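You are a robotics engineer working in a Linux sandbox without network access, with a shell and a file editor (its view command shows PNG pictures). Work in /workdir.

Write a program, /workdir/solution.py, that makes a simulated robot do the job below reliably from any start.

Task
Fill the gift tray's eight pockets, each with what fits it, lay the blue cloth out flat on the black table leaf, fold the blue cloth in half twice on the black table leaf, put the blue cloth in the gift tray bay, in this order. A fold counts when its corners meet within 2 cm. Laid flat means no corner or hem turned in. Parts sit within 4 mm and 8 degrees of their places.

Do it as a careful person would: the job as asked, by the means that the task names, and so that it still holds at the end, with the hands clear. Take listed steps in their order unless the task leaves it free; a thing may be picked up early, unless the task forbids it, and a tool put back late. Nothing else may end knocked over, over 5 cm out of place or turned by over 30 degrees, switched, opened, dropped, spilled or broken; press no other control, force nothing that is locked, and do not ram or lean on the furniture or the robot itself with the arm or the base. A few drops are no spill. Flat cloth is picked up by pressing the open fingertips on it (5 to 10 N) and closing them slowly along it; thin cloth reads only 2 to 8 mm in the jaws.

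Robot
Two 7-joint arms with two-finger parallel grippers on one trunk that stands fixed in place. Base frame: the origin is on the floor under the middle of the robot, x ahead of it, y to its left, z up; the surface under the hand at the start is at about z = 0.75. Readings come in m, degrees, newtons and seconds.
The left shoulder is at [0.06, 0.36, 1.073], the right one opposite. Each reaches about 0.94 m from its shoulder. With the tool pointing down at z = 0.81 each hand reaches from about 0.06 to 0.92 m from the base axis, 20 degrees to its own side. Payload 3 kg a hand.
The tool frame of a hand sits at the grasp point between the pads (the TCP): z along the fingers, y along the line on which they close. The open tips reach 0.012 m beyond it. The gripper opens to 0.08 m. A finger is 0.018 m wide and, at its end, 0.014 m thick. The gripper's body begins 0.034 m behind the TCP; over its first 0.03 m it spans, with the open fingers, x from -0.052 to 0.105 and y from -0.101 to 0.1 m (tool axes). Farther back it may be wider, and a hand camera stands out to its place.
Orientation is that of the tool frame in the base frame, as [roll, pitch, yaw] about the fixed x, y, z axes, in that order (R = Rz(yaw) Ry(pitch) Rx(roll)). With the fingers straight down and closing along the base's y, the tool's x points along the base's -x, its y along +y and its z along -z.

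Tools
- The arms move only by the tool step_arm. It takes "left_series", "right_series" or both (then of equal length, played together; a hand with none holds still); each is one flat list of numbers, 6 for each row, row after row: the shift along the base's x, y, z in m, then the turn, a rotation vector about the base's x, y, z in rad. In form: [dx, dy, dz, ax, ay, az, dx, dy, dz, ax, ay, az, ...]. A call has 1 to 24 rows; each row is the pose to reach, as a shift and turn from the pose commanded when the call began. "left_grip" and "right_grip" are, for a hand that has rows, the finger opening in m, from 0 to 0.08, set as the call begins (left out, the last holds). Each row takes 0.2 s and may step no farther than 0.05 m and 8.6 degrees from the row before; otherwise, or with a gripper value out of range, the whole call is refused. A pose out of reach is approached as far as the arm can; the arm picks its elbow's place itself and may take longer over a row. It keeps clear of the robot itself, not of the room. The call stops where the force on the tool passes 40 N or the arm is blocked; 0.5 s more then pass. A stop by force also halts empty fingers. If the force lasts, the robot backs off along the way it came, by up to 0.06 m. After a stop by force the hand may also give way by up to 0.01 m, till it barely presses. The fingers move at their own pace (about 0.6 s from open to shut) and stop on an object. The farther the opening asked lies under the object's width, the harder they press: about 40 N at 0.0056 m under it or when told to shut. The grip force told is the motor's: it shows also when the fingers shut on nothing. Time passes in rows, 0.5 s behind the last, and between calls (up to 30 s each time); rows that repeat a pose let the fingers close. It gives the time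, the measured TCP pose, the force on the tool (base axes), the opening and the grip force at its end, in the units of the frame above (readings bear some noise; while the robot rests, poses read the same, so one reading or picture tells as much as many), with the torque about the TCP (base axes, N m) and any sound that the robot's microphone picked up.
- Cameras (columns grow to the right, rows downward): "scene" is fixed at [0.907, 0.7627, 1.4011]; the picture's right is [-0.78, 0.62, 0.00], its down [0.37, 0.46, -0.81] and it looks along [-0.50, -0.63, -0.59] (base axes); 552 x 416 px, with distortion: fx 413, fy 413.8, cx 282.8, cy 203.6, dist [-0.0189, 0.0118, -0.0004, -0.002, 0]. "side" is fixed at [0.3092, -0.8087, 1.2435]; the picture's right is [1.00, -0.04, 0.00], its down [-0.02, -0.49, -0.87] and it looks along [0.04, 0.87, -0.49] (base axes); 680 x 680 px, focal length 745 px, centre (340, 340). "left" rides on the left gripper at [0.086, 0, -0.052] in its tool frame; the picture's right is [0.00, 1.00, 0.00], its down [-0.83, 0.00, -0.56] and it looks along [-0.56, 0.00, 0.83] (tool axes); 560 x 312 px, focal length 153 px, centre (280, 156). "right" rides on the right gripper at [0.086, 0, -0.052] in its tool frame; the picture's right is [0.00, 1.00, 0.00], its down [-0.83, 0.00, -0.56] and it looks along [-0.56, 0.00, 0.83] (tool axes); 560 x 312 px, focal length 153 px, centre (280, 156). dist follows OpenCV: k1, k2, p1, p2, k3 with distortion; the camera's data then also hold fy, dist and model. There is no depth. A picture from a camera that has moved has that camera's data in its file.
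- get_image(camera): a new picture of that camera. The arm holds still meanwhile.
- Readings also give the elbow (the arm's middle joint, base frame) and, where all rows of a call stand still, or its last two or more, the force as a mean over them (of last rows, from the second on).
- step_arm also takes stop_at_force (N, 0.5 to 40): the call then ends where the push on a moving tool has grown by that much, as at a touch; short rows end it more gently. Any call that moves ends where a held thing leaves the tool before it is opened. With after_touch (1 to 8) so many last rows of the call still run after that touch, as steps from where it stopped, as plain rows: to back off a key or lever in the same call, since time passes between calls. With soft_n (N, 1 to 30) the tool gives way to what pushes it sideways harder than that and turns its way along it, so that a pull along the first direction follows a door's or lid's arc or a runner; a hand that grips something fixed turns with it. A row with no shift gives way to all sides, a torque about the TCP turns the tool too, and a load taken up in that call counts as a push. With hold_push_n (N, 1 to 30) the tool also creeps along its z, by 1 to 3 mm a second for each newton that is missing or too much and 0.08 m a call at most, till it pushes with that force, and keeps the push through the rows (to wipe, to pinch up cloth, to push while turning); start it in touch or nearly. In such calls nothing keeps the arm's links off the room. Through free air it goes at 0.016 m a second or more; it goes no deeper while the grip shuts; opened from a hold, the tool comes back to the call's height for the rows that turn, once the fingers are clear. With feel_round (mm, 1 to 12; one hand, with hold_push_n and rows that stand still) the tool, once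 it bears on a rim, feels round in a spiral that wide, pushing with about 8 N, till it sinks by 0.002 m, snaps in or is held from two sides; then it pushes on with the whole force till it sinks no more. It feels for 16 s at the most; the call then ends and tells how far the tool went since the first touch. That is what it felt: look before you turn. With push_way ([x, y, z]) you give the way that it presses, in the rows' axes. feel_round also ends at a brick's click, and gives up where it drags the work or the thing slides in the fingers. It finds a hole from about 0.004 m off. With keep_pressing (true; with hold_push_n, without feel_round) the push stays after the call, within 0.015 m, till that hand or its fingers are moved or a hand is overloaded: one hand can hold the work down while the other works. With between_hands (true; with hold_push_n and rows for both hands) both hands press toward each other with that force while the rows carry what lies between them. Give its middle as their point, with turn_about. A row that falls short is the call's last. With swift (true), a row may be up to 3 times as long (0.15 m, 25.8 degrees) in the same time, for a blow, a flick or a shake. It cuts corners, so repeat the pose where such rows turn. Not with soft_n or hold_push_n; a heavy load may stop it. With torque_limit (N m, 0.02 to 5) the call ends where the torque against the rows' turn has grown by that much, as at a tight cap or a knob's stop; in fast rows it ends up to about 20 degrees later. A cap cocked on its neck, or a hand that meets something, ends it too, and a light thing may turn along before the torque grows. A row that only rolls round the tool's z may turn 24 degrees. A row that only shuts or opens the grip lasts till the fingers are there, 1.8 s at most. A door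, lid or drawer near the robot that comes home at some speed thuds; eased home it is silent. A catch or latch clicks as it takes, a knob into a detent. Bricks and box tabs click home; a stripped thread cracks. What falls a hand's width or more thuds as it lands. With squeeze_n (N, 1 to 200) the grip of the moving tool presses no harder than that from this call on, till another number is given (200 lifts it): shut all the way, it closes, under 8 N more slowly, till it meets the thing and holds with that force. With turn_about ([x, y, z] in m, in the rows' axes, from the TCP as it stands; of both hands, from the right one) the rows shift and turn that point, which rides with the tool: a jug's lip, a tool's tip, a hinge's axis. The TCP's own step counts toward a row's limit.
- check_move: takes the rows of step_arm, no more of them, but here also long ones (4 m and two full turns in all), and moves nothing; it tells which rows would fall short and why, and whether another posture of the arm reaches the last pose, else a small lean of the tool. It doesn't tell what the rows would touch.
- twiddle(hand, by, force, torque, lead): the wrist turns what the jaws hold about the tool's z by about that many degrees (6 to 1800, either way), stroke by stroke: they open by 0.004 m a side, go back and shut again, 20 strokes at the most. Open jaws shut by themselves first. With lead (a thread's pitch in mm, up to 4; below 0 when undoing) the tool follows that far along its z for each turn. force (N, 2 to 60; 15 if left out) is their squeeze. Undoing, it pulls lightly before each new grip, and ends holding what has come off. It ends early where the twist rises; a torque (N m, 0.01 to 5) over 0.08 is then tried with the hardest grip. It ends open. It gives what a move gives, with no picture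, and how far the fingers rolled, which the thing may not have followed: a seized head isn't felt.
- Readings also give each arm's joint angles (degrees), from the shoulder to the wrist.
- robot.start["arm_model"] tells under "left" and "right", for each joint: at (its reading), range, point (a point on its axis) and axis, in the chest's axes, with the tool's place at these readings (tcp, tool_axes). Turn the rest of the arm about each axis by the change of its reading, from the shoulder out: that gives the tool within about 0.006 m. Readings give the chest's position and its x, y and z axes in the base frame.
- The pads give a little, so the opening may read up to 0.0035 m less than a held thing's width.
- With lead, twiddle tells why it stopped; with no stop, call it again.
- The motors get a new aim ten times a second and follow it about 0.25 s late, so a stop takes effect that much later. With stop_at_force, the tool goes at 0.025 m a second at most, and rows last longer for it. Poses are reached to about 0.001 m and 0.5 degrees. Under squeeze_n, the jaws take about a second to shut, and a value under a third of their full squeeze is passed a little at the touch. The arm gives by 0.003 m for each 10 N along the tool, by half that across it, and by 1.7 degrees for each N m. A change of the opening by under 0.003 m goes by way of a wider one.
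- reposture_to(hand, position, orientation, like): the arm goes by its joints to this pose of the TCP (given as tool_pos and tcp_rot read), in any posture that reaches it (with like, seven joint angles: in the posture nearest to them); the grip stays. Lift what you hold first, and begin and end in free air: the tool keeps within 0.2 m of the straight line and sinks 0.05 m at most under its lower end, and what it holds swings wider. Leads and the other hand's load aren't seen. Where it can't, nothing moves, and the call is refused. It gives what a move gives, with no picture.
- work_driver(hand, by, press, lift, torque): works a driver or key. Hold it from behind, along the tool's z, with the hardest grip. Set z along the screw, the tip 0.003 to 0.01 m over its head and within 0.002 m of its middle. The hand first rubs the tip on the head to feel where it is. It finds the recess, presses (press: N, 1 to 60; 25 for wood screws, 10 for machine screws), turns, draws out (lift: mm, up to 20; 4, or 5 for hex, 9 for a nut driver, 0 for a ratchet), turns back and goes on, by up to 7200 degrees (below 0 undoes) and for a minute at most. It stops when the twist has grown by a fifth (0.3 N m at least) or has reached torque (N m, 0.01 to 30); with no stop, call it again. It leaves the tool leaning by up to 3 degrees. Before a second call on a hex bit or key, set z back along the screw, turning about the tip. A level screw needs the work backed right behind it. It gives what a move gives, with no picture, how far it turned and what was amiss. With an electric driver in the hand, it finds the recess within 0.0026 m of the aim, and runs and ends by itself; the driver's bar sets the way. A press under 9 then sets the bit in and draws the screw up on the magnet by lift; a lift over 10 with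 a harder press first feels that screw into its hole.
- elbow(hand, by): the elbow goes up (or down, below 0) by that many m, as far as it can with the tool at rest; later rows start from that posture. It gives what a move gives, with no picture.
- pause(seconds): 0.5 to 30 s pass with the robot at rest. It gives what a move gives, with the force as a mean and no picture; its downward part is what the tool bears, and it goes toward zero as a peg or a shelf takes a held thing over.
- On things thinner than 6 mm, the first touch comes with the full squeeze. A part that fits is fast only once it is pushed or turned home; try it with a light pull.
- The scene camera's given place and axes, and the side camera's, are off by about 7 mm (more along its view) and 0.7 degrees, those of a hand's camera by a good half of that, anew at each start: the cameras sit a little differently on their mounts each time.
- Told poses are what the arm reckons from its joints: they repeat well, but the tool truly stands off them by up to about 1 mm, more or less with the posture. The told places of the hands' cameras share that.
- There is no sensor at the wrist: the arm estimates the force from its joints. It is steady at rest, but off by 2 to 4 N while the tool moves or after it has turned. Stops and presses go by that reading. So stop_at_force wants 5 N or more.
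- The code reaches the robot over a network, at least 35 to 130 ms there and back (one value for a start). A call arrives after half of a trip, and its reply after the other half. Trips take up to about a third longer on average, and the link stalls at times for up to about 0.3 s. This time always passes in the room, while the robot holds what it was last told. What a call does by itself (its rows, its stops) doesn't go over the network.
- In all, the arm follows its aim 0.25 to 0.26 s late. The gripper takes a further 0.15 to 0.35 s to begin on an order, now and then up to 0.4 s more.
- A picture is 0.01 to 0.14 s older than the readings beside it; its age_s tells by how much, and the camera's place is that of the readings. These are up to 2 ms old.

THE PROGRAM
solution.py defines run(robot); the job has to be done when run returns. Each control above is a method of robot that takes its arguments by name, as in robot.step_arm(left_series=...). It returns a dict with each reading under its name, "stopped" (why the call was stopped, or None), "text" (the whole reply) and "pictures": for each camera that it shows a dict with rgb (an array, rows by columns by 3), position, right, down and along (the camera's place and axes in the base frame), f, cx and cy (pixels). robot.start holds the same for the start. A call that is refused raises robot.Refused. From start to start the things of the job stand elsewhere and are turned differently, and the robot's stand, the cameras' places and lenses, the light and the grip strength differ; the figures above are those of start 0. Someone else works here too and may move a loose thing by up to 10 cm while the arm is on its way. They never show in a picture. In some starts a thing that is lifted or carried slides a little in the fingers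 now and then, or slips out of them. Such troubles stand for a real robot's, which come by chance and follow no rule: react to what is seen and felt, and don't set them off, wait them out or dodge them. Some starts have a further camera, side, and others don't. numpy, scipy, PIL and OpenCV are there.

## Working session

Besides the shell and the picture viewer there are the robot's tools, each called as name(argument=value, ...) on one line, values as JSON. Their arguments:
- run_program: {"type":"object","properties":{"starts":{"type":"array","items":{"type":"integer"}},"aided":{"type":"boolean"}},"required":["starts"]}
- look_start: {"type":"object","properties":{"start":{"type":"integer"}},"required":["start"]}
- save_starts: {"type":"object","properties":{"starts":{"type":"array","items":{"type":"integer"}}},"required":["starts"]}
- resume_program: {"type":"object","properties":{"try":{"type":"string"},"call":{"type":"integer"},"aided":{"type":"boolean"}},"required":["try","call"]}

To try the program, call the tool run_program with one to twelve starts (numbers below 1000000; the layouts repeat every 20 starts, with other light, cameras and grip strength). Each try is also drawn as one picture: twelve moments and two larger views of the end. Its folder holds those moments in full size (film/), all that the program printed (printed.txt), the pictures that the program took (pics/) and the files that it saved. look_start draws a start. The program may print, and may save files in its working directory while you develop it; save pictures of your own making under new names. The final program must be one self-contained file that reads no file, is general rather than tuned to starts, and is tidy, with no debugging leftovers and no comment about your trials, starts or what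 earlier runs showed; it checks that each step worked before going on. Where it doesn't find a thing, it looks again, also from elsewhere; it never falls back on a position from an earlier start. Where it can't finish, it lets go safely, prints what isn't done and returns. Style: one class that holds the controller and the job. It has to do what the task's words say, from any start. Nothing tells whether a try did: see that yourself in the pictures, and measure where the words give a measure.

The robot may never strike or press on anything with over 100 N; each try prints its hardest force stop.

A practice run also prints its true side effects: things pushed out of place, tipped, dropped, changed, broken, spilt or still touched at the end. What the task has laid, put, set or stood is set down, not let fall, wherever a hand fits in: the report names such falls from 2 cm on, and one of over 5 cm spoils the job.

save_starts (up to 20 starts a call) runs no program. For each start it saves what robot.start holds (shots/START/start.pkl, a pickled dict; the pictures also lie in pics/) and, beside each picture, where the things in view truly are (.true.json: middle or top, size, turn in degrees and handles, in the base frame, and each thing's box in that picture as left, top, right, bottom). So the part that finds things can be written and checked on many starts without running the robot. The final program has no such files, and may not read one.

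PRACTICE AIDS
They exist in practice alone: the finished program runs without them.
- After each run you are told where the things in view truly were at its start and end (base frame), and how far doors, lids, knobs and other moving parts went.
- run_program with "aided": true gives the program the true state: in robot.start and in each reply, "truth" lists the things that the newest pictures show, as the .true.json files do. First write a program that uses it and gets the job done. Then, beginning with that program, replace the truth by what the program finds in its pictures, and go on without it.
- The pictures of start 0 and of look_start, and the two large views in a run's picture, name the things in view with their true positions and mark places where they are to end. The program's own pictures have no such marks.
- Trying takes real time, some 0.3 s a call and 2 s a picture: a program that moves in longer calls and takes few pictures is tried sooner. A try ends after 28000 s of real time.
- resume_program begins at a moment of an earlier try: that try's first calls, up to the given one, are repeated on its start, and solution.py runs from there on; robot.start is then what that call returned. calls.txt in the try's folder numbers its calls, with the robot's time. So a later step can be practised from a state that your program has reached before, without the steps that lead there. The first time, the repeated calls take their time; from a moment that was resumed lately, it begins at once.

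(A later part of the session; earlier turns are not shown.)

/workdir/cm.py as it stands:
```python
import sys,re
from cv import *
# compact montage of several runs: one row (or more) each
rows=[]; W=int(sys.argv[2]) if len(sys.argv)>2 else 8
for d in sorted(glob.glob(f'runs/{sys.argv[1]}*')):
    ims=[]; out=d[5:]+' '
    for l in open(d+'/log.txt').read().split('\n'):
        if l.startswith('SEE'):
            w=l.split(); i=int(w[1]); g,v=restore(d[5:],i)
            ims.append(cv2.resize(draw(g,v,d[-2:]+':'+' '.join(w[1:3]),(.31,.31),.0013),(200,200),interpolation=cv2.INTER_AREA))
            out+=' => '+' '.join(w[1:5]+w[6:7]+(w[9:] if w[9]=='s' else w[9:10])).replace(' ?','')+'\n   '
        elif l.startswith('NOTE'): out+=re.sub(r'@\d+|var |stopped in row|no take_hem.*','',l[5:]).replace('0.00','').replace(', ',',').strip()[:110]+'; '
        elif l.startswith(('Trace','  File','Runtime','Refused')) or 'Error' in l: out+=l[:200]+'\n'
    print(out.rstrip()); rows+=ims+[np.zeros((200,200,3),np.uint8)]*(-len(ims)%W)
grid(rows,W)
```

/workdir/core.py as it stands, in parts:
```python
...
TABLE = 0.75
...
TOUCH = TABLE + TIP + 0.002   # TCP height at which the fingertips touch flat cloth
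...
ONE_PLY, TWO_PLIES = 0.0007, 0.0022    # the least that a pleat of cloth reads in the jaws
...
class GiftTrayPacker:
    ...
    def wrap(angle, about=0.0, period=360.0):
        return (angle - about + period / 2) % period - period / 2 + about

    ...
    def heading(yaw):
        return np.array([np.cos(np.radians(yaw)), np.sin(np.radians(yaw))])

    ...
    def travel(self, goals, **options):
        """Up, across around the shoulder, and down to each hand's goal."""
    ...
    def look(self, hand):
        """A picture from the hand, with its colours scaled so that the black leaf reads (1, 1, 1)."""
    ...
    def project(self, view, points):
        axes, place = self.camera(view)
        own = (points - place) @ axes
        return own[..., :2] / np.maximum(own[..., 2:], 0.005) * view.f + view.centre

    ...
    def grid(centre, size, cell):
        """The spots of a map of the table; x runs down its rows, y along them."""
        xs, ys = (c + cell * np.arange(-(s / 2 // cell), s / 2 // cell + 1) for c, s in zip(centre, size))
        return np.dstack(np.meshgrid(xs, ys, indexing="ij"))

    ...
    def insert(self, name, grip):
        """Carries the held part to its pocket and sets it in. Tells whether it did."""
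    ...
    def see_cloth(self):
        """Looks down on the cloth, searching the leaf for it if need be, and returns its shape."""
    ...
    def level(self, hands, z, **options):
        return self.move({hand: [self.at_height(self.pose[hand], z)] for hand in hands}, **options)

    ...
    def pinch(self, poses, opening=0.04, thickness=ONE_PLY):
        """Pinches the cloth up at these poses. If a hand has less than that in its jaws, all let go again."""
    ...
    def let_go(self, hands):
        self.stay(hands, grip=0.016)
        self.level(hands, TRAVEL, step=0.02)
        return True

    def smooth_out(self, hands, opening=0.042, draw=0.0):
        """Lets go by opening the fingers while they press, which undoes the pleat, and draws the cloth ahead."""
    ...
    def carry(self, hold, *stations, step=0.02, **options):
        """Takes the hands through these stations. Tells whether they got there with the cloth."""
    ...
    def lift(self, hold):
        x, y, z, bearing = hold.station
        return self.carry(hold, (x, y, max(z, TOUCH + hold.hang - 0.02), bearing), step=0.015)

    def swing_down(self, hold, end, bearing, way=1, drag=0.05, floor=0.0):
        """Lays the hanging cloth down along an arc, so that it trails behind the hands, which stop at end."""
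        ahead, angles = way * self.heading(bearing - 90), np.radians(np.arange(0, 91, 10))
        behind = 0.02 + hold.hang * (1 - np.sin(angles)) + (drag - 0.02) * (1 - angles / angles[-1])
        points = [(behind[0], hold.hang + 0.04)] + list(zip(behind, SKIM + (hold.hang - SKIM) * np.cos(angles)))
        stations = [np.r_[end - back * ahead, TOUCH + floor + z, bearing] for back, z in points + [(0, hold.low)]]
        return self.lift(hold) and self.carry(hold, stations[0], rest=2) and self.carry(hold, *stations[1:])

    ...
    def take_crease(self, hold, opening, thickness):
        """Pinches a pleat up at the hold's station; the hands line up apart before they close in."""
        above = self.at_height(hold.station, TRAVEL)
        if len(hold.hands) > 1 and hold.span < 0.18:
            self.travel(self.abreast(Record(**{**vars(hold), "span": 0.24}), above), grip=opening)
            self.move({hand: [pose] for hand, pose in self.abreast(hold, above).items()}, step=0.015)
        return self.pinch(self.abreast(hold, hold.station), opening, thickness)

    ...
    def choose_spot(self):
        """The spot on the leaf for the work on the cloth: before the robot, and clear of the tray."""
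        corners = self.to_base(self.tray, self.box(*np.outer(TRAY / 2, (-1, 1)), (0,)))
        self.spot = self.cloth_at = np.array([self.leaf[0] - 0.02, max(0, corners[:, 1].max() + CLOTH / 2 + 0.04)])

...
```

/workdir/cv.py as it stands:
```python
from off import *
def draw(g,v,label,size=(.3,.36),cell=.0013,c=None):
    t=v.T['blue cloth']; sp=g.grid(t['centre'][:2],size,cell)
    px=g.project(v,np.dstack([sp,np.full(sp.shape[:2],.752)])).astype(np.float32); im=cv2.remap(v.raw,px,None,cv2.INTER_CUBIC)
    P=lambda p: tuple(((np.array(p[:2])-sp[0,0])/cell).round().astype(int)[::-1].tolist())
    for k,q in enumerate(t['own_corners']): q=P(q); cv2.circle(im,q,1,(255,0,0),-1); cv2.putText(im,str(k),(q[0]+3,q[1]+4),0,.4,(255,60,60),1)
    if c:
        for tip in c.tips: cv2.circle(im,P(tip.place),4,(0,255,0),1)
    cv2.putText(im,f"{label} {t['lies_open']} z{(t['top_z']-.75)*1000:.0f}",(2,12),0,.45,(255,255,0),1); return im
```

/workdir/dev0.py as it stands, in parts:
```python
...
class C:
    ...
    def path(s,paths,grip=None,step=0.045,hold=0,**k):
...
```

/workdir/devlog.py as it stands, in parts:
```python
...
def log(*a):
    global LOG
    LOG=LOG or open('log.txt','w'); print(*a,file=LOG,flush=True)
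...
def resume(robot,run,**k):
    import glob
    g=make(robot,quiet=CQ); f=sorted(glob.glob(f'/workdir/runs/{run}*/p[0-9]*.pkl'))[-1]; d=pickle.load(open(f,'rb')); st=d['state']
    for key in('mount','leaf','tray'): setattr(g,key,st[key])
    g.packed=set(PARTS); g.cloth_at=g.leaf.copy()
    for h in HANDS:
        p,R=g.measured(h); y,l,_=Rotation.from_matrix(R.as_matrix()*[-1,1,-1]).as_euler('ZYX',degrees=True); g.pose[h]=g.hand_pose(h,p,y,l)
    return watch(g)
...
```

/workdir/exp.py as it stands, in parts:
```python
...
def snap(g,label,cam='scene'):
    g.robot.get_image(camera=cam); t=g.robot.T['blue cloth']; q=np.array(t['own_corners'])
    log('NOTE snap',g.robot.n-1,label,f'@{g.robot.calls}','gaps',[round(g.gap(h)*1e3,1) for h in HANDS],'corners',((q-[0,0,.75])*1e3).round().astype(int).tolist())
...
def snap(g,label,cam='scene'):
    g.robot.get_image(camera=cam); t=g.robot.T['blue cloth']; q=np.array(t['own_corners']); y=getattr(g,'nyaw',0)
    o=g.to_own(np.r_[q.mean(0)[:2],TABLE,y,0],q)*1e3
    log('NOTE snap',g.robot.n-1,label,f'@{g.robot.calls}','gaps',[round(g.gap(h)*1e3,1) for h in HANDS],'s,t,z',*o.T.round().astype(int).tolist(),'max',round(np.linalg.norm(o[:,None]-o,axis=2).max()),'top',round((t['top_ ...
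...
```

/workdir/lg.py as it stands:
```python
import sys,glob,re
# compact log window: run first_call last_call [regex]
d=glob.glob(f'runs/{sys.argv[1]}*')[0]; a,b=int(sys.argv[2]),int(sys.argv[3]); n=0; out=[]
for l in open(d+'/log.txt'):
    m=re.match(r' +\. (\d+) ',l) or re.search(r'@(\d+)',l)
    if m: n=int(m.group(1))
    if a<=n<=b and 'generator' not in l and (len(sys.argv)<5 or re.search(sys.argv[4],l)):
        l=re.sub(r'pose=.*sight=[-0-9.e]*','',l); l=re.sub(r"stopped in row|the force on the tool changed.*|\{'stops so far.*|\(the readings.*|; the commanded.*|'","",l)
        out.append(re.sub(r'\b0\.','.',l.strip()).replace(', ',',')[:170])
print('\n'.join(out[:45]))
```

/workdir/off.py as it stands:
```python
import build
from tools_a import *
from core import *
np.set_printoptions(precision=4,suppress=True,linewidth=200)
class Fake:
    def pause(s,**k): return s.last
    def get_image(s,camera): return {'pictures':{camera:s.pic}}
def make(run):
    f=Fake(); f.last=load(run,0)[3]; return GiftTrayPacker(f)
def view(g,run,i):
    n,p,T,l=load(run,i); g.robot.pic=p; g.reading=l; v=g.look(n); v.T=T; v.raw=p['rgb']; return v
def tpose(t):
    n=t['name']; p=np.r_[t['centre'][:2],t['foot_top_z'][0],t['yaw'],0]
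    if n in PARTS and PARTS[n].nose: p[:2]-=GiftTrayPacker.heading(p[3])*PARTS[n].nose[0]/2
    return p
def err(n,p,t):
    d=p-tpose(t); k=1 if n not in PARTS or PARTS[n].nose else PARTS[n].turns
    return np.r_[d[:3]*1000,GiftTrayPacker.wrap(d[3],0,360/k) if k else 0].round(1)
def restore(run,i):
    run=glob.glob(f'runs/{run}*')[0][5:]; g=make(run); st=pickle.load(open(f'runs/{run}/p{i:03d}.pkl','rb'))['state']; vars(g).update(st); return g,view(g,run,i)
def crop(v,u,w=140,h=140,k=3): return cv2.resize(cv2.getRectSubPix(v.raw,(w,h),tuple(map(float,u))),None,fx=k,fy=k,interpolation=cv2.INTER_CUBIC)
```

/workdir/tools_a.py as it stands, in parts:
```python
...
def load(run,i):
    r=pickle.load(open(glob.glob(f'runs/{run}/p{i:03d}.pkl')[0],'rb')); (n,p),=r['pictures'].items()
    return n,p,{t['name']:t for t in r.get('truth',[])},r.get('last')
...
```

resume_program(try="047_start64", call=557, aided=true)

```text
start 64: the program ran to its end; ended at 1032 s after 34 calls; force stops 3, the hardest at 40 N; side effects: none; picture: runs/049_start64/film.png
truly, at the start (base frame, m): gift tray middle [0.431, -0.321, 0.758], turned 2.0 degrees; cleaner bottle middle [0.399, 0.472, 0.763], turned 42.0 degrees; mini driver middle [0.379, 0.371, 0.758], turned -107.0 degrees; lens brush middle [0.381, 0.275, 0.759], turned -5.0 degrees; gel pot middle [0.418, 0.161, 0.761], turned -15.0 degrees; pad pot middle [0.572, 0.244, 0.76], turned 84.0 degrees; screw vial middle [0.562, 0.06, 0.763], turned -175.0 degrees; hook box middle [0.64, 0.258, 0.759], turned 75.0 degrees; wax cube middle [0.519, 0.473, 0.761], turned -125.0 degrees; blue cloth middle [0.447, 0.013, 0.765], its own corners [[0.418, 0.115, 0.751], [0.424, -0.003, 0.752], [0.398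, -0.062, 0.752], [0.484, 0.005, 0.751]], 30% lying open; black table leaf top [0.468, 0.05, 0.75], turned -90.0 degrees; gift tray bay top [0.428, -0.262, 0.753], turned 2.0 degrees; left temple arm middle [0.7, -0.109, 0.779], turned to -0.0 degrees (shut 85.0, open 0.0); lid ear middle [0.712, 0.306, 0.804], turned to 0.0 degrees (shut 0.0, open 90.0); corner tab middle [0.704, 0.262, 0.805], turned to 0.0 degrees (shut 0.0, open 90.0); lid ear middle [0.711, 0.304, 0.802], turned to 0.0 degrees (shut 0.0, open 90.0)
truly, at the end (base frame, m): gift tray middle [0.43, -0.322, 0.758], turned 2.0 degrees; cleaner bottle middle [0.397, -0.398, 0.767], turned 3.0 degrees; mini driver middle [0.39, -0.361, 0.762], turned 2.0 degrees; lens brush middle [0.483, -0.357, 0.763], turned 2.0 degrees; gel pot middle [0.496, -0.399, 0.765], turned 47.0 degrees; pad pot middle [0.459, -0.437, 0.764], turned 74.0 degrees; screw vial middle [0.503, -0.441, 0.767], turned -155.0 degrees; hook box middle [0.371, -0.441, 0.763], turned 3.0 degrees; wax cube middle [0.417, -0.439, 0.765], turned -178.0 degrees; blue cloth middle [0.436, -0.002, 0.753], its own corners [[0.555, 0.121, 0.752], [0.359, 0.076, 0.757], [0.308, -0.108, 0.751], [0.549, -0.12, 0.752]], 88% lying open; black table leaf top [0.468, 0.05, 0.75], turned -90.0 degrees; gift tray bay top [0.428, -0.263, 0.753], turned 2.0 degrees; left temple arm middle [0.7, -0.109, 0.779], turned to -0.0 degrees (shut 85.0, open 0.0); corner tab middle [0.691, 0.169, 0.807], turned to 5.0 degrees (shut 0.0, open 90.0); corner tab middle [0.691, 0.166, 0.804], turned to 0.0 degrees (shut 0.0, open 90.0); box near end wall middle [0.695, 0.214, 0.803], turned to 0.0 degrees (shut 0.0, open 90.0)
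truly, parts that move: left temple arm turns from 85 (shut) to 0 (open) degrees: -0 at the start, -0 to -0 on the way, -0 at the end; lid ear turns from 0 (shut) to 90 (open) degrees: 0 at the start, 0 to 0 on the way, 0 at the end; corner tab turns from 0 (shut) to 90 (open) degrees: 0 at the start, 0 to 90 on the way, 0 at the end; lid ear turns from 0 (shut) to 90 (open) degrees: 0 at the start, 0 to 0 on the way, 0 at the end; box near end wall turns from 0 (shut) to 90 (open) degrees: 3 at the start, 0 to 90 on the way, 0 at the end; lid ear turns from 0 (shut) to 90 (open) degrees: 0 at the start, 0 to 90 on the way, 90 at the end; corner tab turns from 0 (shut) to 90 (open) degrees: 5 at the start, 0 to 5 on the way, 5 at the end; box near end wall turns from 0 (shut) to 90 (open) degrees: 3 at the start, 3 to 3 on the way, 3 at the end
```

```bash
cd /workdir; ls -ld --time-style=full-iso runs/04[89]*/log.txt; python3 cm.py '04[89]' 4 | cut -c1-200
```

```text
-rw-r--r-- 1 agent agent 3466 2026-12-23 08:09:37.924559683 +0000 runs/048_start79/log.txt
-rw-r--r-- 1 agent agent 5825 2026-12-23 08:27:28.852511589 +0000 runs/049_start64/log.txt
048_start79  => 0 SQUARE @4 0.25 [130,133] s [-7,0,1,6] t [3,4,1,-8] z [1,2,2,1] MAX 17
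   stroke 3 True True;  => 1 SQUARE @16 0.26 [132,134] s [-7,0,1,7] t [4,5,-1,-8] z [1,2,1,1] MAX 18
   rub 3 True True;  => 2 @23 0.26 [126,140] s [-7,0,1,7] t [4,5,-1,-7] z [1,2,1,1] MAX 18
   rub 8 True True;  => 3 @30 0.26 [126,139] s [-7,0,1,7] t [4,4,-1,-7] z [1,2,1,1] MAX 18
049_start64  => 0 @5 0.93 [251,252] [217,209,241,241]
   rub 3 True True;  => 1 @14 0.88 [251,253] [201,191,241,241]
   rub 8 True False;  => 2 @23 0.88 [251,253] [201,191,241,241]
   stroke 3 False True;  => 3 @34 0.88 [250,253] [201,191,241,241]
```

View /workdir/tmp/a.png

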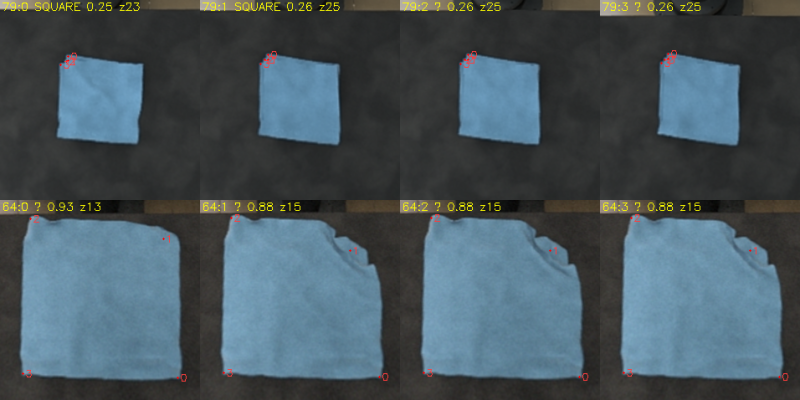

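```bash
cd /workdir; python3 lg.py 049 6 34 '^ +\. ' | cut -c1-170; grep -h STOP runs/049*/log.txt | head -1 | cut -c100-900; python3 lg.py 048 5 16 '^ +\. ' | cut -c1-170; grep -h "^SEE" runs/048*/log.txt | cut -c1-60; python3 - <<'E'
import pickle,glob
for f in sorted(glob.glob('/workdir/runs/048*/p*.pkl')):
    d=pickle.load(open(f,'rb')); print([t for t in d['truth'] if t['name']=='blue cloth'][0])
E
```

```text
. 6 975.8 l [.3801,.5799,1.03] F[4.8,-.4,-2.1] g0.042 {hand: left,by: .3}
. 7 979.1 r [.3286,.1122,.8143] F[1.8,-.7,-3.4] g0.002 {right_grip: .002}
. 8 981.5 r [.3289,.1121,.77] F[.6,-1.3,.7] g0.002 {stop_at_force: 10}
. 9 982.8 r [.3286,.1121,.7675] F[1.5,.0,2.0] g0.002 {hold_push_n: 3}
. 10 985.8 r [.3614,.079,.7659] F[-2.0,1.1,3.2] g0.002 {hold_push_n: 3}
. 11 987.3 r [.3609,.0786,.8498] F[.9,-1.0,-2.3] g0.002
. 12 988.1 l [.3802,.5799,1.03] F[2.3,.4,-2.2] g0.042 {hand: left,by: .3}
. 13 991.9 r [.4979,.0001,.9919] F[-.5,.9,2.4] g0.0801 {right_grip: .08}
. 15 993.0 l [.3802,.5799,1.0299] F[3.0,.1,-1.8] g0.042 {hand: left,by: .3}
. 16 996.3 r [.3289,.1128,.8136] F[-1.5,-1.0,.4] g0.0022 {right_grip: .002}
. 17 998.6 r [.3294,.1123,.7695] F[1.7,-.2,1.4] g0.0022 {stop_at_force: 10}
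. 18 1000.0 r [.3298,.1123,.7643] F[-.7,-.4,3.2] g0.0022 {hold_push_n: 8}
. 19 1001.0 r [.3323,.1097,.7645] F[-.1,.0,-.5] g0.0022 {hold_push_n: 8} STOP  3 (right hand): the force on the tool passed its limit at 40 N
. 20 1002.6 r [.3319,.1099,.8496] F[-.3,-.2,-.4] g0.0022
. 21 1003.4 l [.3801,.5799,1.03] F[2.6,1.1,-1.1] g0.042 {hand: left,by: .3}
. 22 1007.0 r [.5028,-.0039,.9917] F[.6,.9,1.8] g0.0801 {right_grip: .08}
. 24 1012.8 l [.316,.1283,.8503] F[.9,1.4,-.6] g0.0022 r [.4798,-.0464,.8501] F[-.1,-.2,-1.7] g0.0018 {left_grip: .002,right_grip: .002}
. 25 1014.6 l [.3302,.112,.85] F[.2,-1.3,-.7] g0.0022 r [.465,-.0306,.8502] F[.5,-.3,-2.4] g0.0018  STOP  4 (left hand): the arm was blocked (arm near the other arm)
. 26 1015.6 l [.3311,.1106,.8499] F[-.6,-.9,-1.1] g0.0022 r [.4642,-.0296,.8503] F[.2,.0,-2.3] g0.0018 {left_grip: .002,right_grip: .002} STOP  3 (left hand): the arm was
. 27 1016.7 r [.4642,-.0293,.8329] F[-.4,-.3,-1.8] g0.0018 {hold_push_n: 12,keep_pressing: True}
. 28 1019.5 l [.3022,.1427,.8358] F[1.9,-.5,-1.0] g0.0022 {hold_push_n: 3}
. 29 1020.2 l [.3026,.1425,.8502] F[.1,1.1,-3.2] g0.0022 r [.4642,-.0301,.8352] F[-.3,-.4,-3.4] g0.0018
. 30 1021.1 l [.3156,.1276,.8508] F[.2,1.0,-1.5] g0.0022 r [.4806,-.0464,.85] F[1.5,-1.0,-2.0] g0.0018
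. 31 1024.5 l [.3797,.5803,1.0302] F[3.5,-.1,-2.5] g0.0022
. 32 1025.5 l [.3799,.5794,1.0299] F[3.7,.3,-2.3] g0.0022 {hand: left,by: .3}
. 33 1031.5 r [.5031,-.0031,.9917] F[1.3,.0,1.1] g0.0799 {right_grip: .08}
pped in row 3 (right hand): the force on the tool passed its limit at 40 N (the readings are from after the stop); the commanded pose is now the measured one {'stops so far': '3, the hardest at 40 N', 'stopped in row 3 (right hand)': 'the force on the tool passed its limit at 40 N (the readings are from after the stop); the commanded pose is now the measured one'}
. 5 647.6 l [.6454,.0951,.8498] F[-.1,-.8,-1.1] g0.0024 r [.4629,-.0603,.85] F[-.2,.1,-.1] g0.0016 {left_grip: .002,right_grip: .002}
. 6 649.7 l [.5937,.0508,.8503] F[.7,.7,-1.6] g0.0024 r [.5155,-.0152,.8491] F[-2.5,-.2,-.8] g0.0016
. 7 651.2 l [.5937,.0504,.8143] F[1.2,1.0,-1.5] g0.0024 r [.5158,-.0154,.814] F[-1.0,-.3,-2.4] g0.0016 {left_grip: .002,right_grip: .002}
. 8 653.6 l [.5933,.0504,.7705] F[-1.2,-.4,2.2] g0.0024 r [.5157,-.0151,.7697] F[.2,.1,1.4] g0.0016 {stop_at_force: 10}
. 9 655.0 l [.5936,.0505,.7692] F[.1,.5,1.2] g0.0024 r [.5157,-.0151,.7686] F[.3,.2,1.5] g0.0016 {hold_push_n: 3}
. 10 656.1 l [.5934,.0496,.7665] F[-1.1,2.4,11.9] g0.0024 {hold_push_n: 12,keep_pressing: True}
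. 11 660.5 r [.46,-.0615,.7632] F[.9,1.4,1.6] g0.0016 {hold_push_n: 3}
. 12 662.1 l [.5915,.0487,.8454] F[-1.1,.2,.8] g0.0024 r [.4599,-.0628,.8494] F[1.2,-.4,-.4] g0.0016
. 13 663.1 l [.6459,.0947,.8496] F[-.6,-.4,.8] g0.0024 r [.4624,-.0607,.8498] F[.9,.5,1.0] g0.0016
. 14 668.5 l [.3801,.5804,1.0295] F[-4.0,-.2,.7] g0.0024
. 15 672.2 r [.6038,.0062,.9915] F[-.6,1.8,1.8] g0.0796 {right_grip: .08}
SEE 0 SQUARE @4 0.25 0.26 [130,133] 0.94 z23 s [-7,0,1,6] t 
SEE 1 SQUARE @16 0.26 0.25 [132,134] 0.9 z25 s [-7,0,1,7] t 
SEE 2 ? @23 0.26 0.25 [126,140] 0.9 z25 s [-7,0,1,7] t [4,5,
SEE 3 ? @30 0.26 0.25 [126,139] 0.89 z25 s [-7,0,1,7] t [4,4
{'name': 'blue cloth', 'centre': [0.541, 0.007, 0.754], 'corners': [[0.609, 0.065, 0.753], [0.489, 0.07, 0.751], [0.473, -0.043, 0.751], [0.597, -0.055, 0.765]], 'top_z': 0.773, 'own_corners': [[0.473, -0.043, 0.751], [0.48, -0.042, 0.752], [0.481, -0.045, 0.752], [0.486, -0.054, 0.751]], 'lies_open': 0.25}
{'name': 'blue cloth', 'centre': [0.539, 0.004, 0.753], 'corners': [[0.608, 0.064, 0.754], [0.486, 0.066, 0.751], [0.469, -0.046, 0.751], [0.589, -0.057, 0.758]], 'top_z': 0.775, 'own_corners': [[0.469, -0.046, 0.751], [0.476, -0.045, 0.752], [0.477, -0.05, 0.751], [0.483, -0.057, 0.751]], 'lies_open': 0.26}
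{'name': 'blue cloth', 'centre': [0.539, 0.004, 0.753], 'corners': [[0.608, 0.064, 0.754], [0.486, 0.066, 0.751], [0.469, -0.046, 0.751], [0.589, -0.057, 0.758]], 'top_z': 0.775, 'own_corners': [[0.469, -0.046, 0.751], [0.476, -0.045, 0.752], [0.477, -0.051, 0.751], [0.483, -0.057, 0.751]], 'lies_open': 0.26}
{'name': 'blue cloth', 'centre': [0.531, 0.004, 0.753], 'corners': [[0.601, 0.062, 0.755], [0.48, 0.067, 0.751], [0.46, -0.045, 0.751], [0.579, -0.059, 0.758]], 'top_z': 0.775, 'own_corners': [[0.46, -0.045, 0.751], [0.467, -0.045, 0.752], [0.468, -0.05, 0.751], [0.474, -0.056, 0.751]], 'lies_open': 0.26}
```

```bash
cd /workdir; cat cv.py | head -30; cat > tmp/o8.py <<'E'
import sys; sys.path.insert(0,'/workdir')
from cv import *
ims=[]
for run,i in(('047_start79',85),('047_start79',86),('047_start61',160),('047_start61',161),('047_start47',131)):
    g,v=restore(run,i); t=v.T['blue cloth']; u=g.project(v,np.array(t['centre'])); k=3 if i in(86,161) else 4.2
    ims.append(cv2.resize(crop(v,u,int(400/k),int(400/k),1),(400,400),interpolation=cv2.INTER_CUBIC))
grid(ims,5)
E
python3 tmp/o8.py
```

```text
from off import *
def draw(g,v,label,size=(.3,.36),cell=.0013,c=None):
    t=v.T['blue cloth']; sp=g.grid(t['centre'][:2],size,cell)
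    px=g.project(v,np.dstack([sp,np.full(sp.shape[:2],.752)])).astype(np.float32); im=cv2.remap(v.raw,px,None,cv2.INTER_CUBIC)
    P=lambda p: tuple(((np.array(p[:2])-sp[0,0])/cell).round().astype(int)[::-1].tolist())
    for k,q in enumerate(t['own_corners']): q=P(q); cv2.circle(im,q,1,(255,0,0),-1); cv2.putText(im,str(k),(q[0]+3,q[1]+4),0,.4,(255,60,60),1)
    if c:
        for tip in c.tips: cv2.circle(im,P(tip.place),4,(0,255,0),1)
    cv2.putText(im,f"{label} {t['lies_open']} z{(t['top_z']-.75)*1000:.0f}",(2,12),0,.45,(255,255,0),1); return im
```

View /workdir/tmp/a.png

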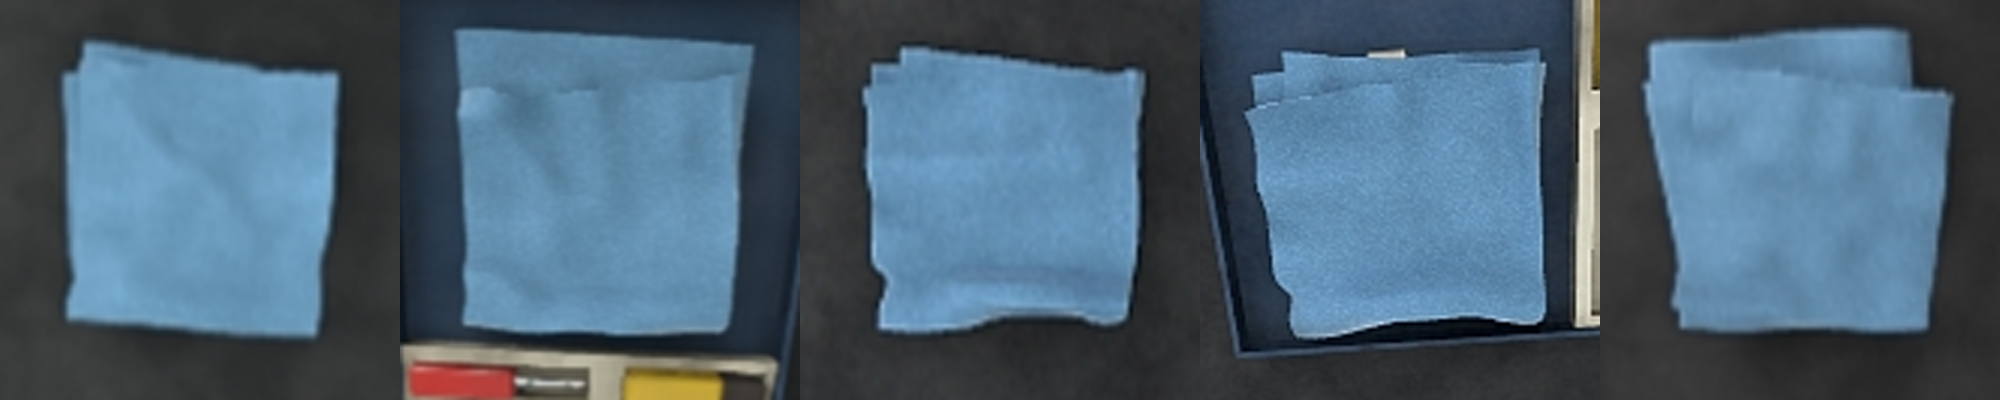

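```bash
cd /workdir; grep -n "^def " exp.py | tail -8 | cut -c1-140; for r in 036 037 038 039 040; do echo $r; grep -hE "^(NOTE|SEE)" runs/${r}_*/log.txt | cut -c1-150 | sed 's/, /,/g' | head -14; done
```

```text
139:def fold2r(g,c,op=.066,f=7,lean=16,d=.1,sq=30,off=.008,z1=.005):
148:def closeup(g,p,yaw,lab):
150:def carry1(g,p,yaw,z1=.005):
157:def edgelay(g,W,hang,x1,lab='hang',z1=.008,z2=None):
161:def fold2r(g,c,op=.066,f=7,lean=16,d=.1,sq=30,off=.005,z1=.008):
169:def carry1(g,p,yaw,z1=.005):
176:def regrip(g,c,ny,op=.06,back=.045,f=7,t=0):
180:def lay3(g,B,ty,z0=0,z1=.02,z2=None,hang=.095):
036
SEE 0 f1 @4 0.5 0.536 top 17 sides [245  11 247   5] diag [245 248] z [3 7 1 1] tips 2:0.5 -:0.5 -:0.0 0:0.8
NOTE rect {m=[0.5287,0.0218],w=0.1284,l=0.2531,yaw=48.22}
NOTE snap 1 strip @5 gaps [36.0,80.0] s,t,z [-122,123,123,-124] [-7,10,1,-3] [3,7,1,1] max 248 top 17 0.5
NOTE pinch True 0.0024 0.0034
NOTE snap 2 pinch2 @13 gaps [2.6,3.1] s,t,z [-89,93,93,-97] [-6,7,-2,0] [3,7,1,1] max 190 top 26 0.38
NOTE hand s [-4,-5]
NOTE snap 3 hang2 @16 gaps [2.6,3.1] s,t,z [-11,15,6,-11] [-2,-3,-4,9] [47,34,32,32] max 29 top 155 0.08
NOTE snap 4 laid @18 gaps [2.6,3.1] s,t,z [1,15,-5,-11] [1,-11,-1,11] [3,1,2,4] max 34 top 39 0.22
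NOTE snap 5 lifted @21 gaps [15.6,16.1] s,t,z [0,15,-5,-10] [1,-11,-1,11] [3,1,2,4] max 34 top 32 0.25
SEE 6 f2 @25 0.25 0.281 top 32 sides [19 23 13 15] diag [ 6 34] z [3 1 2 4] tips -:0.4 -:1.1 -:4.8
NOTE snap 7 f2 @26 gaps [15.6,80.0] s,t,z [0,15,-5,-10] [1,-11,-1,11] [3,1,2,4] max 34 top 32 0.25
NOTE snap 8 close @28 gaps [15.6,80.0] s,t,z [0,15,-5,-10] [1,-11,-1,11] [3,1,2,4] max 34 top 32 0.25
NOTE snap 9 regrip @32 gaps [15.6,4.4] s,t,z [5,12,-8,-9] [1,-11,-1,11] [4,1,2,4] max 30 top 31 0.24
NOTE snap 10 hang3 @36 gaps [15.6,2.6] s,t,z [-18,20,22,-24] [-10,6,5,-1] [45,16,23,33] max 50 top 152 0.08
037
SEE 0 f1 @4 0.5 0.538 top 17 sides [245  11 247   5] diag [245 248] z [3 7 1 1] tips 2:0.8 -:0.3 -:0.0 0:0.7
NOTE rect {m=[0.529,0.0217],w=0.1284,l=0.2537,yaw=48.24}
NOTE snap 1 strip @5 gaps [36.0,80.0] s,t,z [-122,123,123,-124] [-7,10,1,-3] [3,7,1,1] max 248 top 17 0.5
NOTE pinch True 0.0053 0.0068
NOTE snap 2 pinch2 @13 gaps [3.2,6.4] s,t,z [-92,94,95,-96] [-6,9,0,-3] [2,7,1,1] max 191 top 26 0.38
NOTE snap 3 hang2 @16 gaps [3.2,3.4] s,t,z [-5,7,4,-6] [-12,7,5,-1] [47,33,31,32] max 26 top 154 0.07
038
SEE 0 f1 @4 0.5 0.538 top 17 sides [245  11 247   5] diag [245 248] z [3 7 1 1] tips 2:0.7 -:0.6 -:0.0 0:0.7
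NOTE rect {m=[0.529,0.0216],w=0.1283,l=0.2537,yaw=48.15}
NOTE snap 1 strip @5 gaps [36.0,80.0] s,t,z [-122,123,123,-124] [-8,10,1,-3] [3,7,1,1] max 248 top 17 0.5
NOTE pinch True 0.0028 0.0121
NOTE snap 2 pinch2 @13 gaps [2.6,2.9] s,t,z [-90,92,93,-95] [-6,7,-1,-1] [2,7,1,1] max 188 top 28 0.38
NOTE snap 3 hang2 @16 gaps [2.5,3.2] s,t,z [-10,12,7,-9] [-9,8,-3,4] [44,34,32,30] max 30 top 156 0.07
NOTE snap 4 laid @18 gaps [2.5,3.2] s,t,z [2,4,4,-9] [-5,3,-3,4] [3,1,2,3] max 15 top 46 0.2
SEE 5 f2 @25 0.26 0.28 top 24 sides [ 8  6 13 14] diag [ 2 12] z [3 1 2 3] tips -:0.0 -:2.8 -:0.7 3:4.3
NOTE snap 6 f2 @26 gaps [15.5,80.0] s,t,z [3,4,3,-9] [-4,3,-3,3] [3,1,2,3] max 14 top 24 0.26
NOTE snap 7 close @29 gaps [15.5,80.0] s,t,z [3,4,3,-9] [-4,3,-3,3] [3,1,2,3] max 14 top 24 0.26
NOTE snap 8 regrip @33 gaps [15.5,2.8] s,t,z [7,2,1,-9] [-6,3,-2,4] [4,1,2,3] max 18 top 20 0.25
NOTE snap 9 hang3 @36 gaps [15.5,2.9] s,t,z [-18,18,12,-12] [-15,14,3,-2] [44,-9,-1,25] max 70 top 143 0.08
NOTE snap 10 laid @39 gaps [15.5,2.9] s,t,z [27,-23,-14,10] [-15,17,1,-4] [7,5,5,8] max 59 top 39 0.27
NOTE snap 11 bay @43 gaps [15.5,15.8] s,t,z [26,-22,-14,10] [-15,17,1,-4] [7,5,5,8] max 57 top 27 0.29
039
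SEE 0 f1 @4 0.5 0.538 top 17 sides [245  11 247   5] diag [245 248] z [3 7 1 1] tips 2:0.7 -:0.2 -:0.0 0:0.8
NOTE rect {m=[0.529,0.0216],w=0.1284,l=0.2537,yaw=48.14}
NOTE snap 1 strip @5 gaps [36.0,80.0] s,t,z [-122,123,123,-124] [-8,10,1,-3] [3,7,1,1] max 248 top 17 0.5
NOTE pinch True 0.0032 0.0109
NOTE snap 2 pinch2 @13 gaps [2.9,3.4] s,t,z [-91,93,94,-96] [-5,8,-1,-2] [2,7,1,1] max 191 top 27 0.38
NOTE snap 3 hang2 @16 gaps [2.9,3.4] s,t,z [-12,14,11,-13] [-8,4,-1,4] [45,34,31,33] max 31 top 155 0.08
NOTE snap 4 laid @18 gaps [2.8,3.5] s,t,z [5,-1,-1,-4] [-6,3,1,2] [4,1,2,5] max 13 top 30 0.21
SEE 5 f2 @25 0.25 0.271 top 26 sides [10  3  5 11] diag [7 6] z [4 1 2 5] tips 0:7.0 -:1.2 -:2.9 -:4.0
NOTE snap 6 f2 @26 gaps [15.8,80.0] s,t,z [4,0,0,-4] [-6,3,0,2] [4,1,2,5] max 11 top 26 0.25
NOTE snap 7 close @29 gaps [15.8,80.0] s,t,z [4,0,0,-4] [-6,3,0,2] [4,1,2,5] max 11 top 26 0.25
NOTE snap 8 regrip @33 gaps [15.8,2.0] s,t,z [11,-2,-3,-5] [-4,3,-1,3] [4,1,2,5] max 17 top 29 0.23
NOTE snap 9 hang3 @36 gaps [15.8,2.0] s,t,z [-14,0,79,-64] [-65,-51,76,39] [41,14,4,-34] max 173 top 153 0.16
NOTE snap 10 laid @39 gaps [15.8,2.0] s,t,z [-16,-2,79,-61] [-65,-52,76,41] [41,14,4,-33] max 174 top 153 0.17
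NOTE snap 11 bay @43 gaps [15.8,16.0] s,t,z [134,33,-127,-40] [44,-86,0,43] [-749,-749,-747,-744] max 265 top -728 0.62
040
SEE 0 f2 @4 0.25 0.272 top 26 sides [10  3  5 11] diag [7 6] z [4 1 2 5] tips 0:6.0 -:0.8 -:2.2 -:1.8
NOTE snap 1 regrip0.0031 @10 gaps [15.8,3.0] s,t,z [4,2,-1,-5] [-3,2,-1,2] [5,1,2,5] max 9 top 36 0.21
NOTE snap 2 hang3 @13 gaps [15.8,3.0] s,t,z [-14,14,9,-11] [-6,3,1,3] [53,41,40,39] max 32 top 159 0.08
SEE 4 f2 @22 0.24 0.268 top 28 sides [ 5  2 11 16] diag [ 6 12] z [4 1 1 4] tips -:1.8 -:0.5 -:0.2
NOTE snap 5 laid @23 gaps [15.8,79.7] s,t,z [5,2,0,-7] [-4,-1,-2,6] [4,1,1,4] max 16 top 28 0.24
NOTE snap 6 regrip0.0072 @29 gaps [15.8,2.9] s,t,z [5,2,0,-7] [-2,-1,-2,6] [6,1,1,4] max 15 top 31 0.2
NOTE snap 7 hang3 @32 gaps [15.8,3.1] s,t,z [-13,14,14,-14] [-15,12,6,-5] [52,32,35,38] max 42 top 154 0.08
SEE 8 f2 @39 0.24 0.266 top 29 sides [ 5  7 12 17] diag [ 9 14] z [4 1 1 4] tips -:3.4 -:1.1 -:0.1
NOTE snap 9 laid @40 gaps [15.8,79.7] s,t,z [6,4,-2,-8] [-4,0,-4,6] [4,1,1,4] max 17 top 29 0.24
NOTE snap 10 regrip0.0085 @46 gaps [15.8,3.1] s,t,z [6,4,-1,-7] [-3,-1,-4,7] [4,1,1,5] max 16 top 40 0.2
NOTE snap 11 hang3 @49 gaps [15.8,3.1] s,t,z [-8,11,9,-13] [-8,2,3,5] [57,42,39,37] max 27 top 160 0.08
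SEE 12 f2 @56 0.24 0.266 top 29 sides [ 4  8 17 22] diag [ 9 22] z [5 1 1 4] tips 2:5.9 -:1.2 -:1.3 -:0.1
NOTE snap 13 laid @57 gaps [15.8,79.6] s,t,z [6,6,-2,-12] [-3,-2,-4,10] [5,1,1,4] max 22 top 29 0.24
```

```bash
cd /workdir; cat > solution.py <<'E'
import sys; sys.path.insert(0,'/workdir')
from exp2 import *
def run(robot):
    try:
        g=resume(robot,'047_start79'); g.choose_spot(); c=g.see_cloth(); R=['right']
        for op,yaw in((.06,90),(.045,90),(.06,0)):
            p=np.r_[c.middle,TOUCH,yaw,0]
            if not g.pinch({'right':p},op,TWO_PLIES): continue
            snap(g,'pinch'); g.level(R,TOUCH+.06,step=.01,rest=3); snap(g,'hang'); g.look('right')
            g.level(R,TOUCH+.006,step=.006); g.smooth_out(R,op); c=g.see_cloth()
            if c.size[1]>.16: break
    except Exception: log(traceback.format_exc()); print('EXC')
E
cat > tmp/last.sh <<'E'
cd /workdir; n=$(ls runs | sort | tail -1); python3 cm.py $n ${1:-6} | sed 's/; /\n     /g; s/ gaps / /; s/s,t,z//' | cut -c1-170
E
```

```text
(no output)
```

resume_program(try="047_start79", call=363, aided=true)

```text
start 79: the program ran to its end; ended at 722 s after 49 calls; force stops 0; side effects: none; picture: runs/050_start79/film.png
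truly, at the start (base frame, m): gift tray middle [0.58, -0.331, 0.758], turned 87.0 degrees; cleaner bottle middle [0.672, 0.016, 0.763], turned -86.0 degrees; mini driver middle [0.463, 0.165, 0.758], turned -165.0 degrees; lens brush middle [0.599, 0.19, 0.759], turned 42.0 degrees; gel pot middle [0.464, 0.07, 0.761], turned -25.0 degrees; pad pot middle [0.678, 0.185, 0.76], turned 44.0 degrees; screw vial middle [0.734, 0.078, 0.763], turned 171.0 degrees; hook box middle [0.607, 0.063, 0.759], turned -133.0 degrees; wax cube middle [0.573, 0.333, 0.761], turned 33.0 degrees; blue cloth middle [0.56, -0.078, 0.764], its own corners [[0.536, 0.016, 0.751], [0.543, -0.088, 0.75], [0.607, -0.204, 0.751], [0.629, 0.003, 0.751]], 39% lying open; black table leaf top [0.568, -0.05, 0.75], turned -90.0 degrees; gift tray bay top [0.521, -0.328, 0.753], turned 87.0 degrees; left temple arm middle [0.8, -0.209, 0.779], turned to -0.0 degrees (shut 85.0, open 0.0); corner tab middle [0.804, 0.162, 0.805], turned to 0.0 degrees (shut 0.0, open 90.0); corner tab middle [0.803, 0.16, 0.803], turned to 0.0 degrees (shut 0.0, open 90.0); box near end wall middle [0.796, 0.116, 0.806], turned to 3.0 degrees (shut 0.0, open 90.0)
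truly, at the end (base frame, m): gift tray middle [0.578, -0.333, 0.758], turned 87.0 degrees; cleaner bottle middle [0.65, -0.373, 0.767], turned 87.0 degrees; mini driver middle [0.612, -0.377, 0.762], turned 87.0 degrees; lens brush middle [0.617, -0.283, 0.763], turned 87.0 degrees; gel pot middle [0.658, -0.275, 0.765], turned 137.0 degrees; pad pot middle [0.693, -0.313, 0.764], turned 23.0 degrees; screw vial middle [0.701, -0.27, 0.767], turned 150.0 degrees; hook box middle [0.69, -0.402, 0.763], turned -93.0 degrees; wax cube middle [0.692, -0.357, 0.765], turned -3.0 degrees; blue cloth middle [0.541, -0.005, 0.756], its own corners [[0.545, -0.064, 0.76], [0.519, -0.059, 0.751], [0.49, -0.054, 0.751], [0.512, -0.088, 0.751]], 26% lying open; black table leaf top [0.568, -0.05, 0.75], turned -90.0 degrees; gift tray bay top [0.519, -0.33, 0.753], turned 87.0 degrees; corner tab middle [0.791, 0.069, 0.807], turned to 5.0 degrees (shut 0.0, open 90.0); corner tab middle [0.791, 0.067, 0.804], turned to 0.0 degrees (shut 0.0, open 90.0); box near end wall middle [0.796, 0.116, 0.806], turned to 3.0 degrees (shut 0.0, open 90.0); box near end wall middle [0.795, 0.114, 0.803], turned to 0.0 degrees (shut 0.0, open 90.0)
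truly, parts that move: left temple arm turns from 85 (shut) to 0 (open) degrees: -0 at the start, -0 to -0 on the way, -0 at the end; corner tab turns from 0 (shut) to 90 (open) degrees: 0 at the start, 0 to 5 on the way, 5 at the end; corner tab turns from 0 (shut) to 90 (open) degrees: 0 at the start, 0 to 0 on the way, 0 at the end; box near end wall turns from 0 (shut) to 90 (open) degrees: 3 at the start, 3 to 3 on the way, 3 at the end; box near end wall turns from 0 (shut) to 90 (open) degrees: 3 at the start, 3 to 3 on the way, 3 at the end; box near end wall turns from 0 (shut) to 90 (open) degrees: 0 at the start, 0 to 0 on the way, 0 at the end
```

```bash
sh /workdir/tmp/last.sh 4
```

```text
050_start79  => 0 SQUARE @4 0.25 [130,132] s [-7,0,1,6] t [3,4,1,-8] z [1,2,2,1] MAX 17
   snap 1 pinch  [16.0,3.6]  [-12,3,9,1] [2,1,8,-9] [1,3,4,1] max 22 top 30 0.2
     snap 2 hang  gaps [16.0,3.6] s,t,z [9,6,8,-22] [-4,-1,3,1] [1,24,31,1] max 42 top 83 0.16
      => 4 SQUARE @19 0.24 [122,135] s [12,16,-16,-11] t [-7,3,11,-6] z [1,3,1,1] MAX 33
   snap 5 pinch  [16.0,4.0]  [10,13,-7,-17] [-9,2,15,-8] [1,9,2,1] max 33 top 35 0.2
     snap 6 hang  gaps [16.0,3.6] s,t,z [16,11,-8,-21] [-9,0,12,-4] [42,58,51,1] max 65 top 90 0.18
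      => 8 SQUARE @34 0.23 [118,138] [21,27,21,60]
   snap 9 pinch  [16.0,4.0]  [26,8,-12,-24] [-1,5,12,-15] [12,10,3,8] max 52 top 33 0.2
     snap 10 hang  gaps [16.0,4.0] s,t,z [23,1,-21,-2] [3,16,14,-34] [26,25,47,1] max 69 top 87 0.18
      => 12 @49 0.26 [123,146] [28,29,40,42]
```

View /workdir/tmp/a.png

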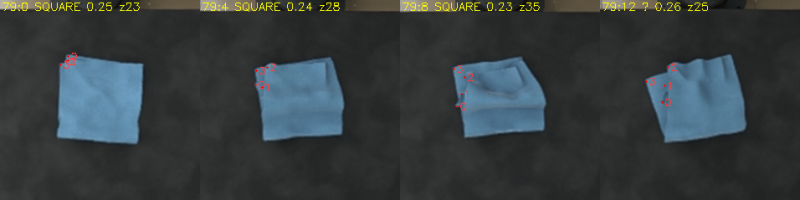

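```bash
cd /workdir; cat >> exp2.py <<'E'
def crease_hold(g,c,back):
    ahead = g.wrap(c.yaw, 0, 90); own = (c.outline - c.centre) @ np.c_[g.heading(ahead), g.heading(ahead + 90)]
    crease = c.centre + (own[np.abs(own[:, 1]) < 0.02, 0].max() - back) * g.heading(ahead)
    return Record(hands=["right"], span=0, lean=0, hang=0.095, low=0.012, station=np.r_[crease, TOUCH, ahead + 90])
def profile(g,c):
    g.travel({'right':np.r_[c.middle+[0,-.055],TABLE+.035,90,0]},grip=.08); g.look('right')
E
cat > solution.py <<'E'
import sys; sys.path.insert(0,'/workdir')
from exp2 import *
def run(robot):
    try:
        g=resume(robot,'047_start79'); g.choose_spot(); c=g.see_cloth(); R=['right']
        for op,back in((.06,.015),(.044,.008),(.07,.01)):
            profile(g,c)
            h=crease_hold(g,c,back)
            if not g.take_crease(h,op,TWO_PLIES): continue
            snap(g,'pinch'); g.look('right'); g.lift(h); g.carry(h,h.station+[0,0,.06,0],rest=2); snap(g,'hang'); g.look('right')
            g.swing_down(h,g.spot+[.05,0],90); g.look('right'); g.let_go(R); c=g.see_cloth()
            if c.size[1]>.16: break
    except Exception: log(traceback.format_exc()); print('EXC')
E
cat > shc.py <<'E'
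import sys
from off import *
# centre crops of hand pictures: run ids cols
ims=[]; n=sorted(glob.glob('runs/*'))[-1][5:] if sys.argv[1]=='l' else sys.argv[1]
for i in eval(f'np.r_[{sys.argv[2].replace("-",":")}]'):
    g,v=restore(n,i); im=np.ascontiguousarray(v.raw[30:270,100:460]); cv2.putText(im,f'{i}',(3,235),0,0.5,(255,255,0),1); ims.append(im)
grid(ims,int(sys.argv[3]))
E
```

```text
(no output)
```

resume_program(try="047_start79", call=363, aided=true)

```text
start 79: the program ran to its end; ended at 742 s after 67 calls; force stops 0; side effects: none; picture: runs/051_start79/film.png
truly, at the start (base frame, m): gift tray middle [0.58, -0.331, 0.758], turned 87.0 degrees; cleaner bottle middle [0.672, 0.016, 0.763], turned -86.0 degrees; mini driver middle [0.463, 0.165, 0.758], turned -165.0 degrees; lens brush middle [0.599, 0.19, 0.759], turned 42.0 degrees; gel pot middle [0.464, 0.07, 0.761], turned -25.0 degrees; pad pot middle [0.678, 0.185, 0.76], turned 44.0 degrees; screw vial middle [0.734, 0.078, 0.763], turned 171.0 degrees; hook box middle [0.607, 0.063, 0.759], turned -133.0 degrees; wax cube middle [0.573, 0.333, 0.761], turned 33.0 degrees; blue cloth middle [0.56, -0.078, 0.764], its own corners [[0.536, 0.016, 0.751], [0.543, -0.088, 0.75], [0.607, -0.204, 0.751], [0.629, 0.003, 0.751]], 39% lying open; black table leaf top [0.568, -0.05, 0.75], turned -90.0 degrees; gift tray bay top [0.521, -0.328, 0.753], turned 87.0 degrees; left temple arm middle [0.8, -0.209, 0.779], turned to -0.0 degrees (shut 85.0, open 0.0); corner tab middle [0.804, 0.162, 0.805], turned to 0.0 degrees (shut 0.0, open 90.0); corner tab middle [0.803, 0.16, 0.803], turned to 0.0 degrees (shut 0.0, open 90.0); box near end wall middle [0.796, 0.116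, 0.806], turned to 3.0 degrees (shut 0.0, open 90.0)
truly, at the end (base frame, m): gift tray middle [0.578, -0.333, 0.758], turned 87.0 degrees; cleaner bottle middle [0.65, -0.373, 0.767], turned 87.0 degrees; mini driver middle [0.612, -0.377, 0.762], turned 87.0 degrees; lens brush middle [0.617, -0.283, 0.763], turned 87.0 degrees; gel pot middle [0.658, -0.275, 0.765], turned 137.0 degrees; pad pot middle [0.693, -0.313, 0.764], turned 23.0 degrees; screw vial middle [0.701, -0.27, 0.767], turned 150.0 degrees; hook box middle [0.69, -0.402, 0.763], turned -93.0 degrees; wax cube middle [0.692, -0.357, 0.765], turned -3.0 degrees; blue cloth middle [0.567, -0.001, 0.755], its own corners [[0.496, -0.06, 0.754], [0.52, -0.051, 0.753], [0.533, -0.063, 0.751], [0.498, -0.057, 0.751]], 28% lying open; black table leaf top [0.568, -0.05, 0.75], turned -90.0 degrees; gift tray bay top [0.519, -0.33, 0.753], turned 87.0 degrees; corner tab middle [0.791, 0.069, 0.807], turned to 5.0 degrees (shut 0.0, open 90.0); corner tab middle [0.791, 0.067, 0.804], turned to 0.0 degrees (shut 0.0, open 90.0); box near end wall middle [0.796, 0.116, 0.806], turned to 3.0 degrees (shut 0.0, open 90.0); box near end wall middle [0.795, 0.114, 0.803], turned to 0.0 degrees (shut 0.0, open 90.0)
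truly, parts that move: left temple arm turns from 85 (shut) to 0 (open) degrees: -0 at the start, -0 to -0 on the way, -0 at the end; corner tab turns from 0 (shut) to 90 (open) degrees: 0 at the start, 0 to 5 on the way, 5 at the end; corner tab turns from 0 (shut) to 90 (open) degrees: 0 at the start, 0 to 0 on the way, 0 at the end; box near end wall turns from 0 (shut) to 90 (open) degrees: 3 at the start, 0 to 3 on the way, 0 at the end; box near end wall turns from 0 (shut) to 90 (open) degrees: 3 at the start, 3 to 3 on the way, 3 at the end; box near end wall turns from 0 (shut) to 90 (open) degrees: 0 at the start, 0 to 0 on the way, 0 at the end
```

```bash
sh /workdir/tmp/last.sh 4; cd /workdir; python3 shc.py l 1,3,5,6,8,10,12,13,15,17,19,20 4
```

```text
051_start79  => 0 SQUARE @4 0.25 [130,133] s [-7,0,1,6] t [3,4,1,-8] z [1,2,2,1] MAX 17
   snap 2 pinch  [16.0,2.4]  [-10,-2,6,5] [1,3,6,-8] [1,2,4,1] max 17 top 26 0.23
     snap 4 hang  gaps [16.0,2.4] s,t,z [5,0,-16,13] [-1,2,-6,5] [21,39,54,20] max 46 top 155 0.09
      => 7 SQUARE @25 0.27 [130,133] s [-12,3,15,-6] t [0,4,-3,0] z [3,3,1,1] MAX 26
   snap 9 pinch  [16.0,8.8]  [-12,2,15,-6] [0,3,-2,-1] [3,3,1,1] max 27 top 20 0.26
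     snap 11 hang  gaps [16.0,7.2] s,t,z [0,-7,-11,18] [-8,2,-8,14] [23,41,58,16] max 56 top 153 0.09
      => 14 SQUARE @46 0.26 [129,135] s [-11,2,16,-7] t [-3,8,-4,0] z [3,3,1,1] MAX 27
   snap 16 pinch  [16.0,3.2]  [-15,5,20,-11] [-3,7,-4,-1] [3,3,1,1] max 35 top 32 0.23
     snap 18 hang  gaps [16.0,3.2] s,t,z [4,-4,-8,8] [-4,2,-10,11] [34,62,78,31] max 54 top 164 0.09
      => 21 SQUARE @67 0.28 [130,138] s [-16,8,21,-14] t [-2,7,-5,1] z [4,3,1,1] MAX 37
```

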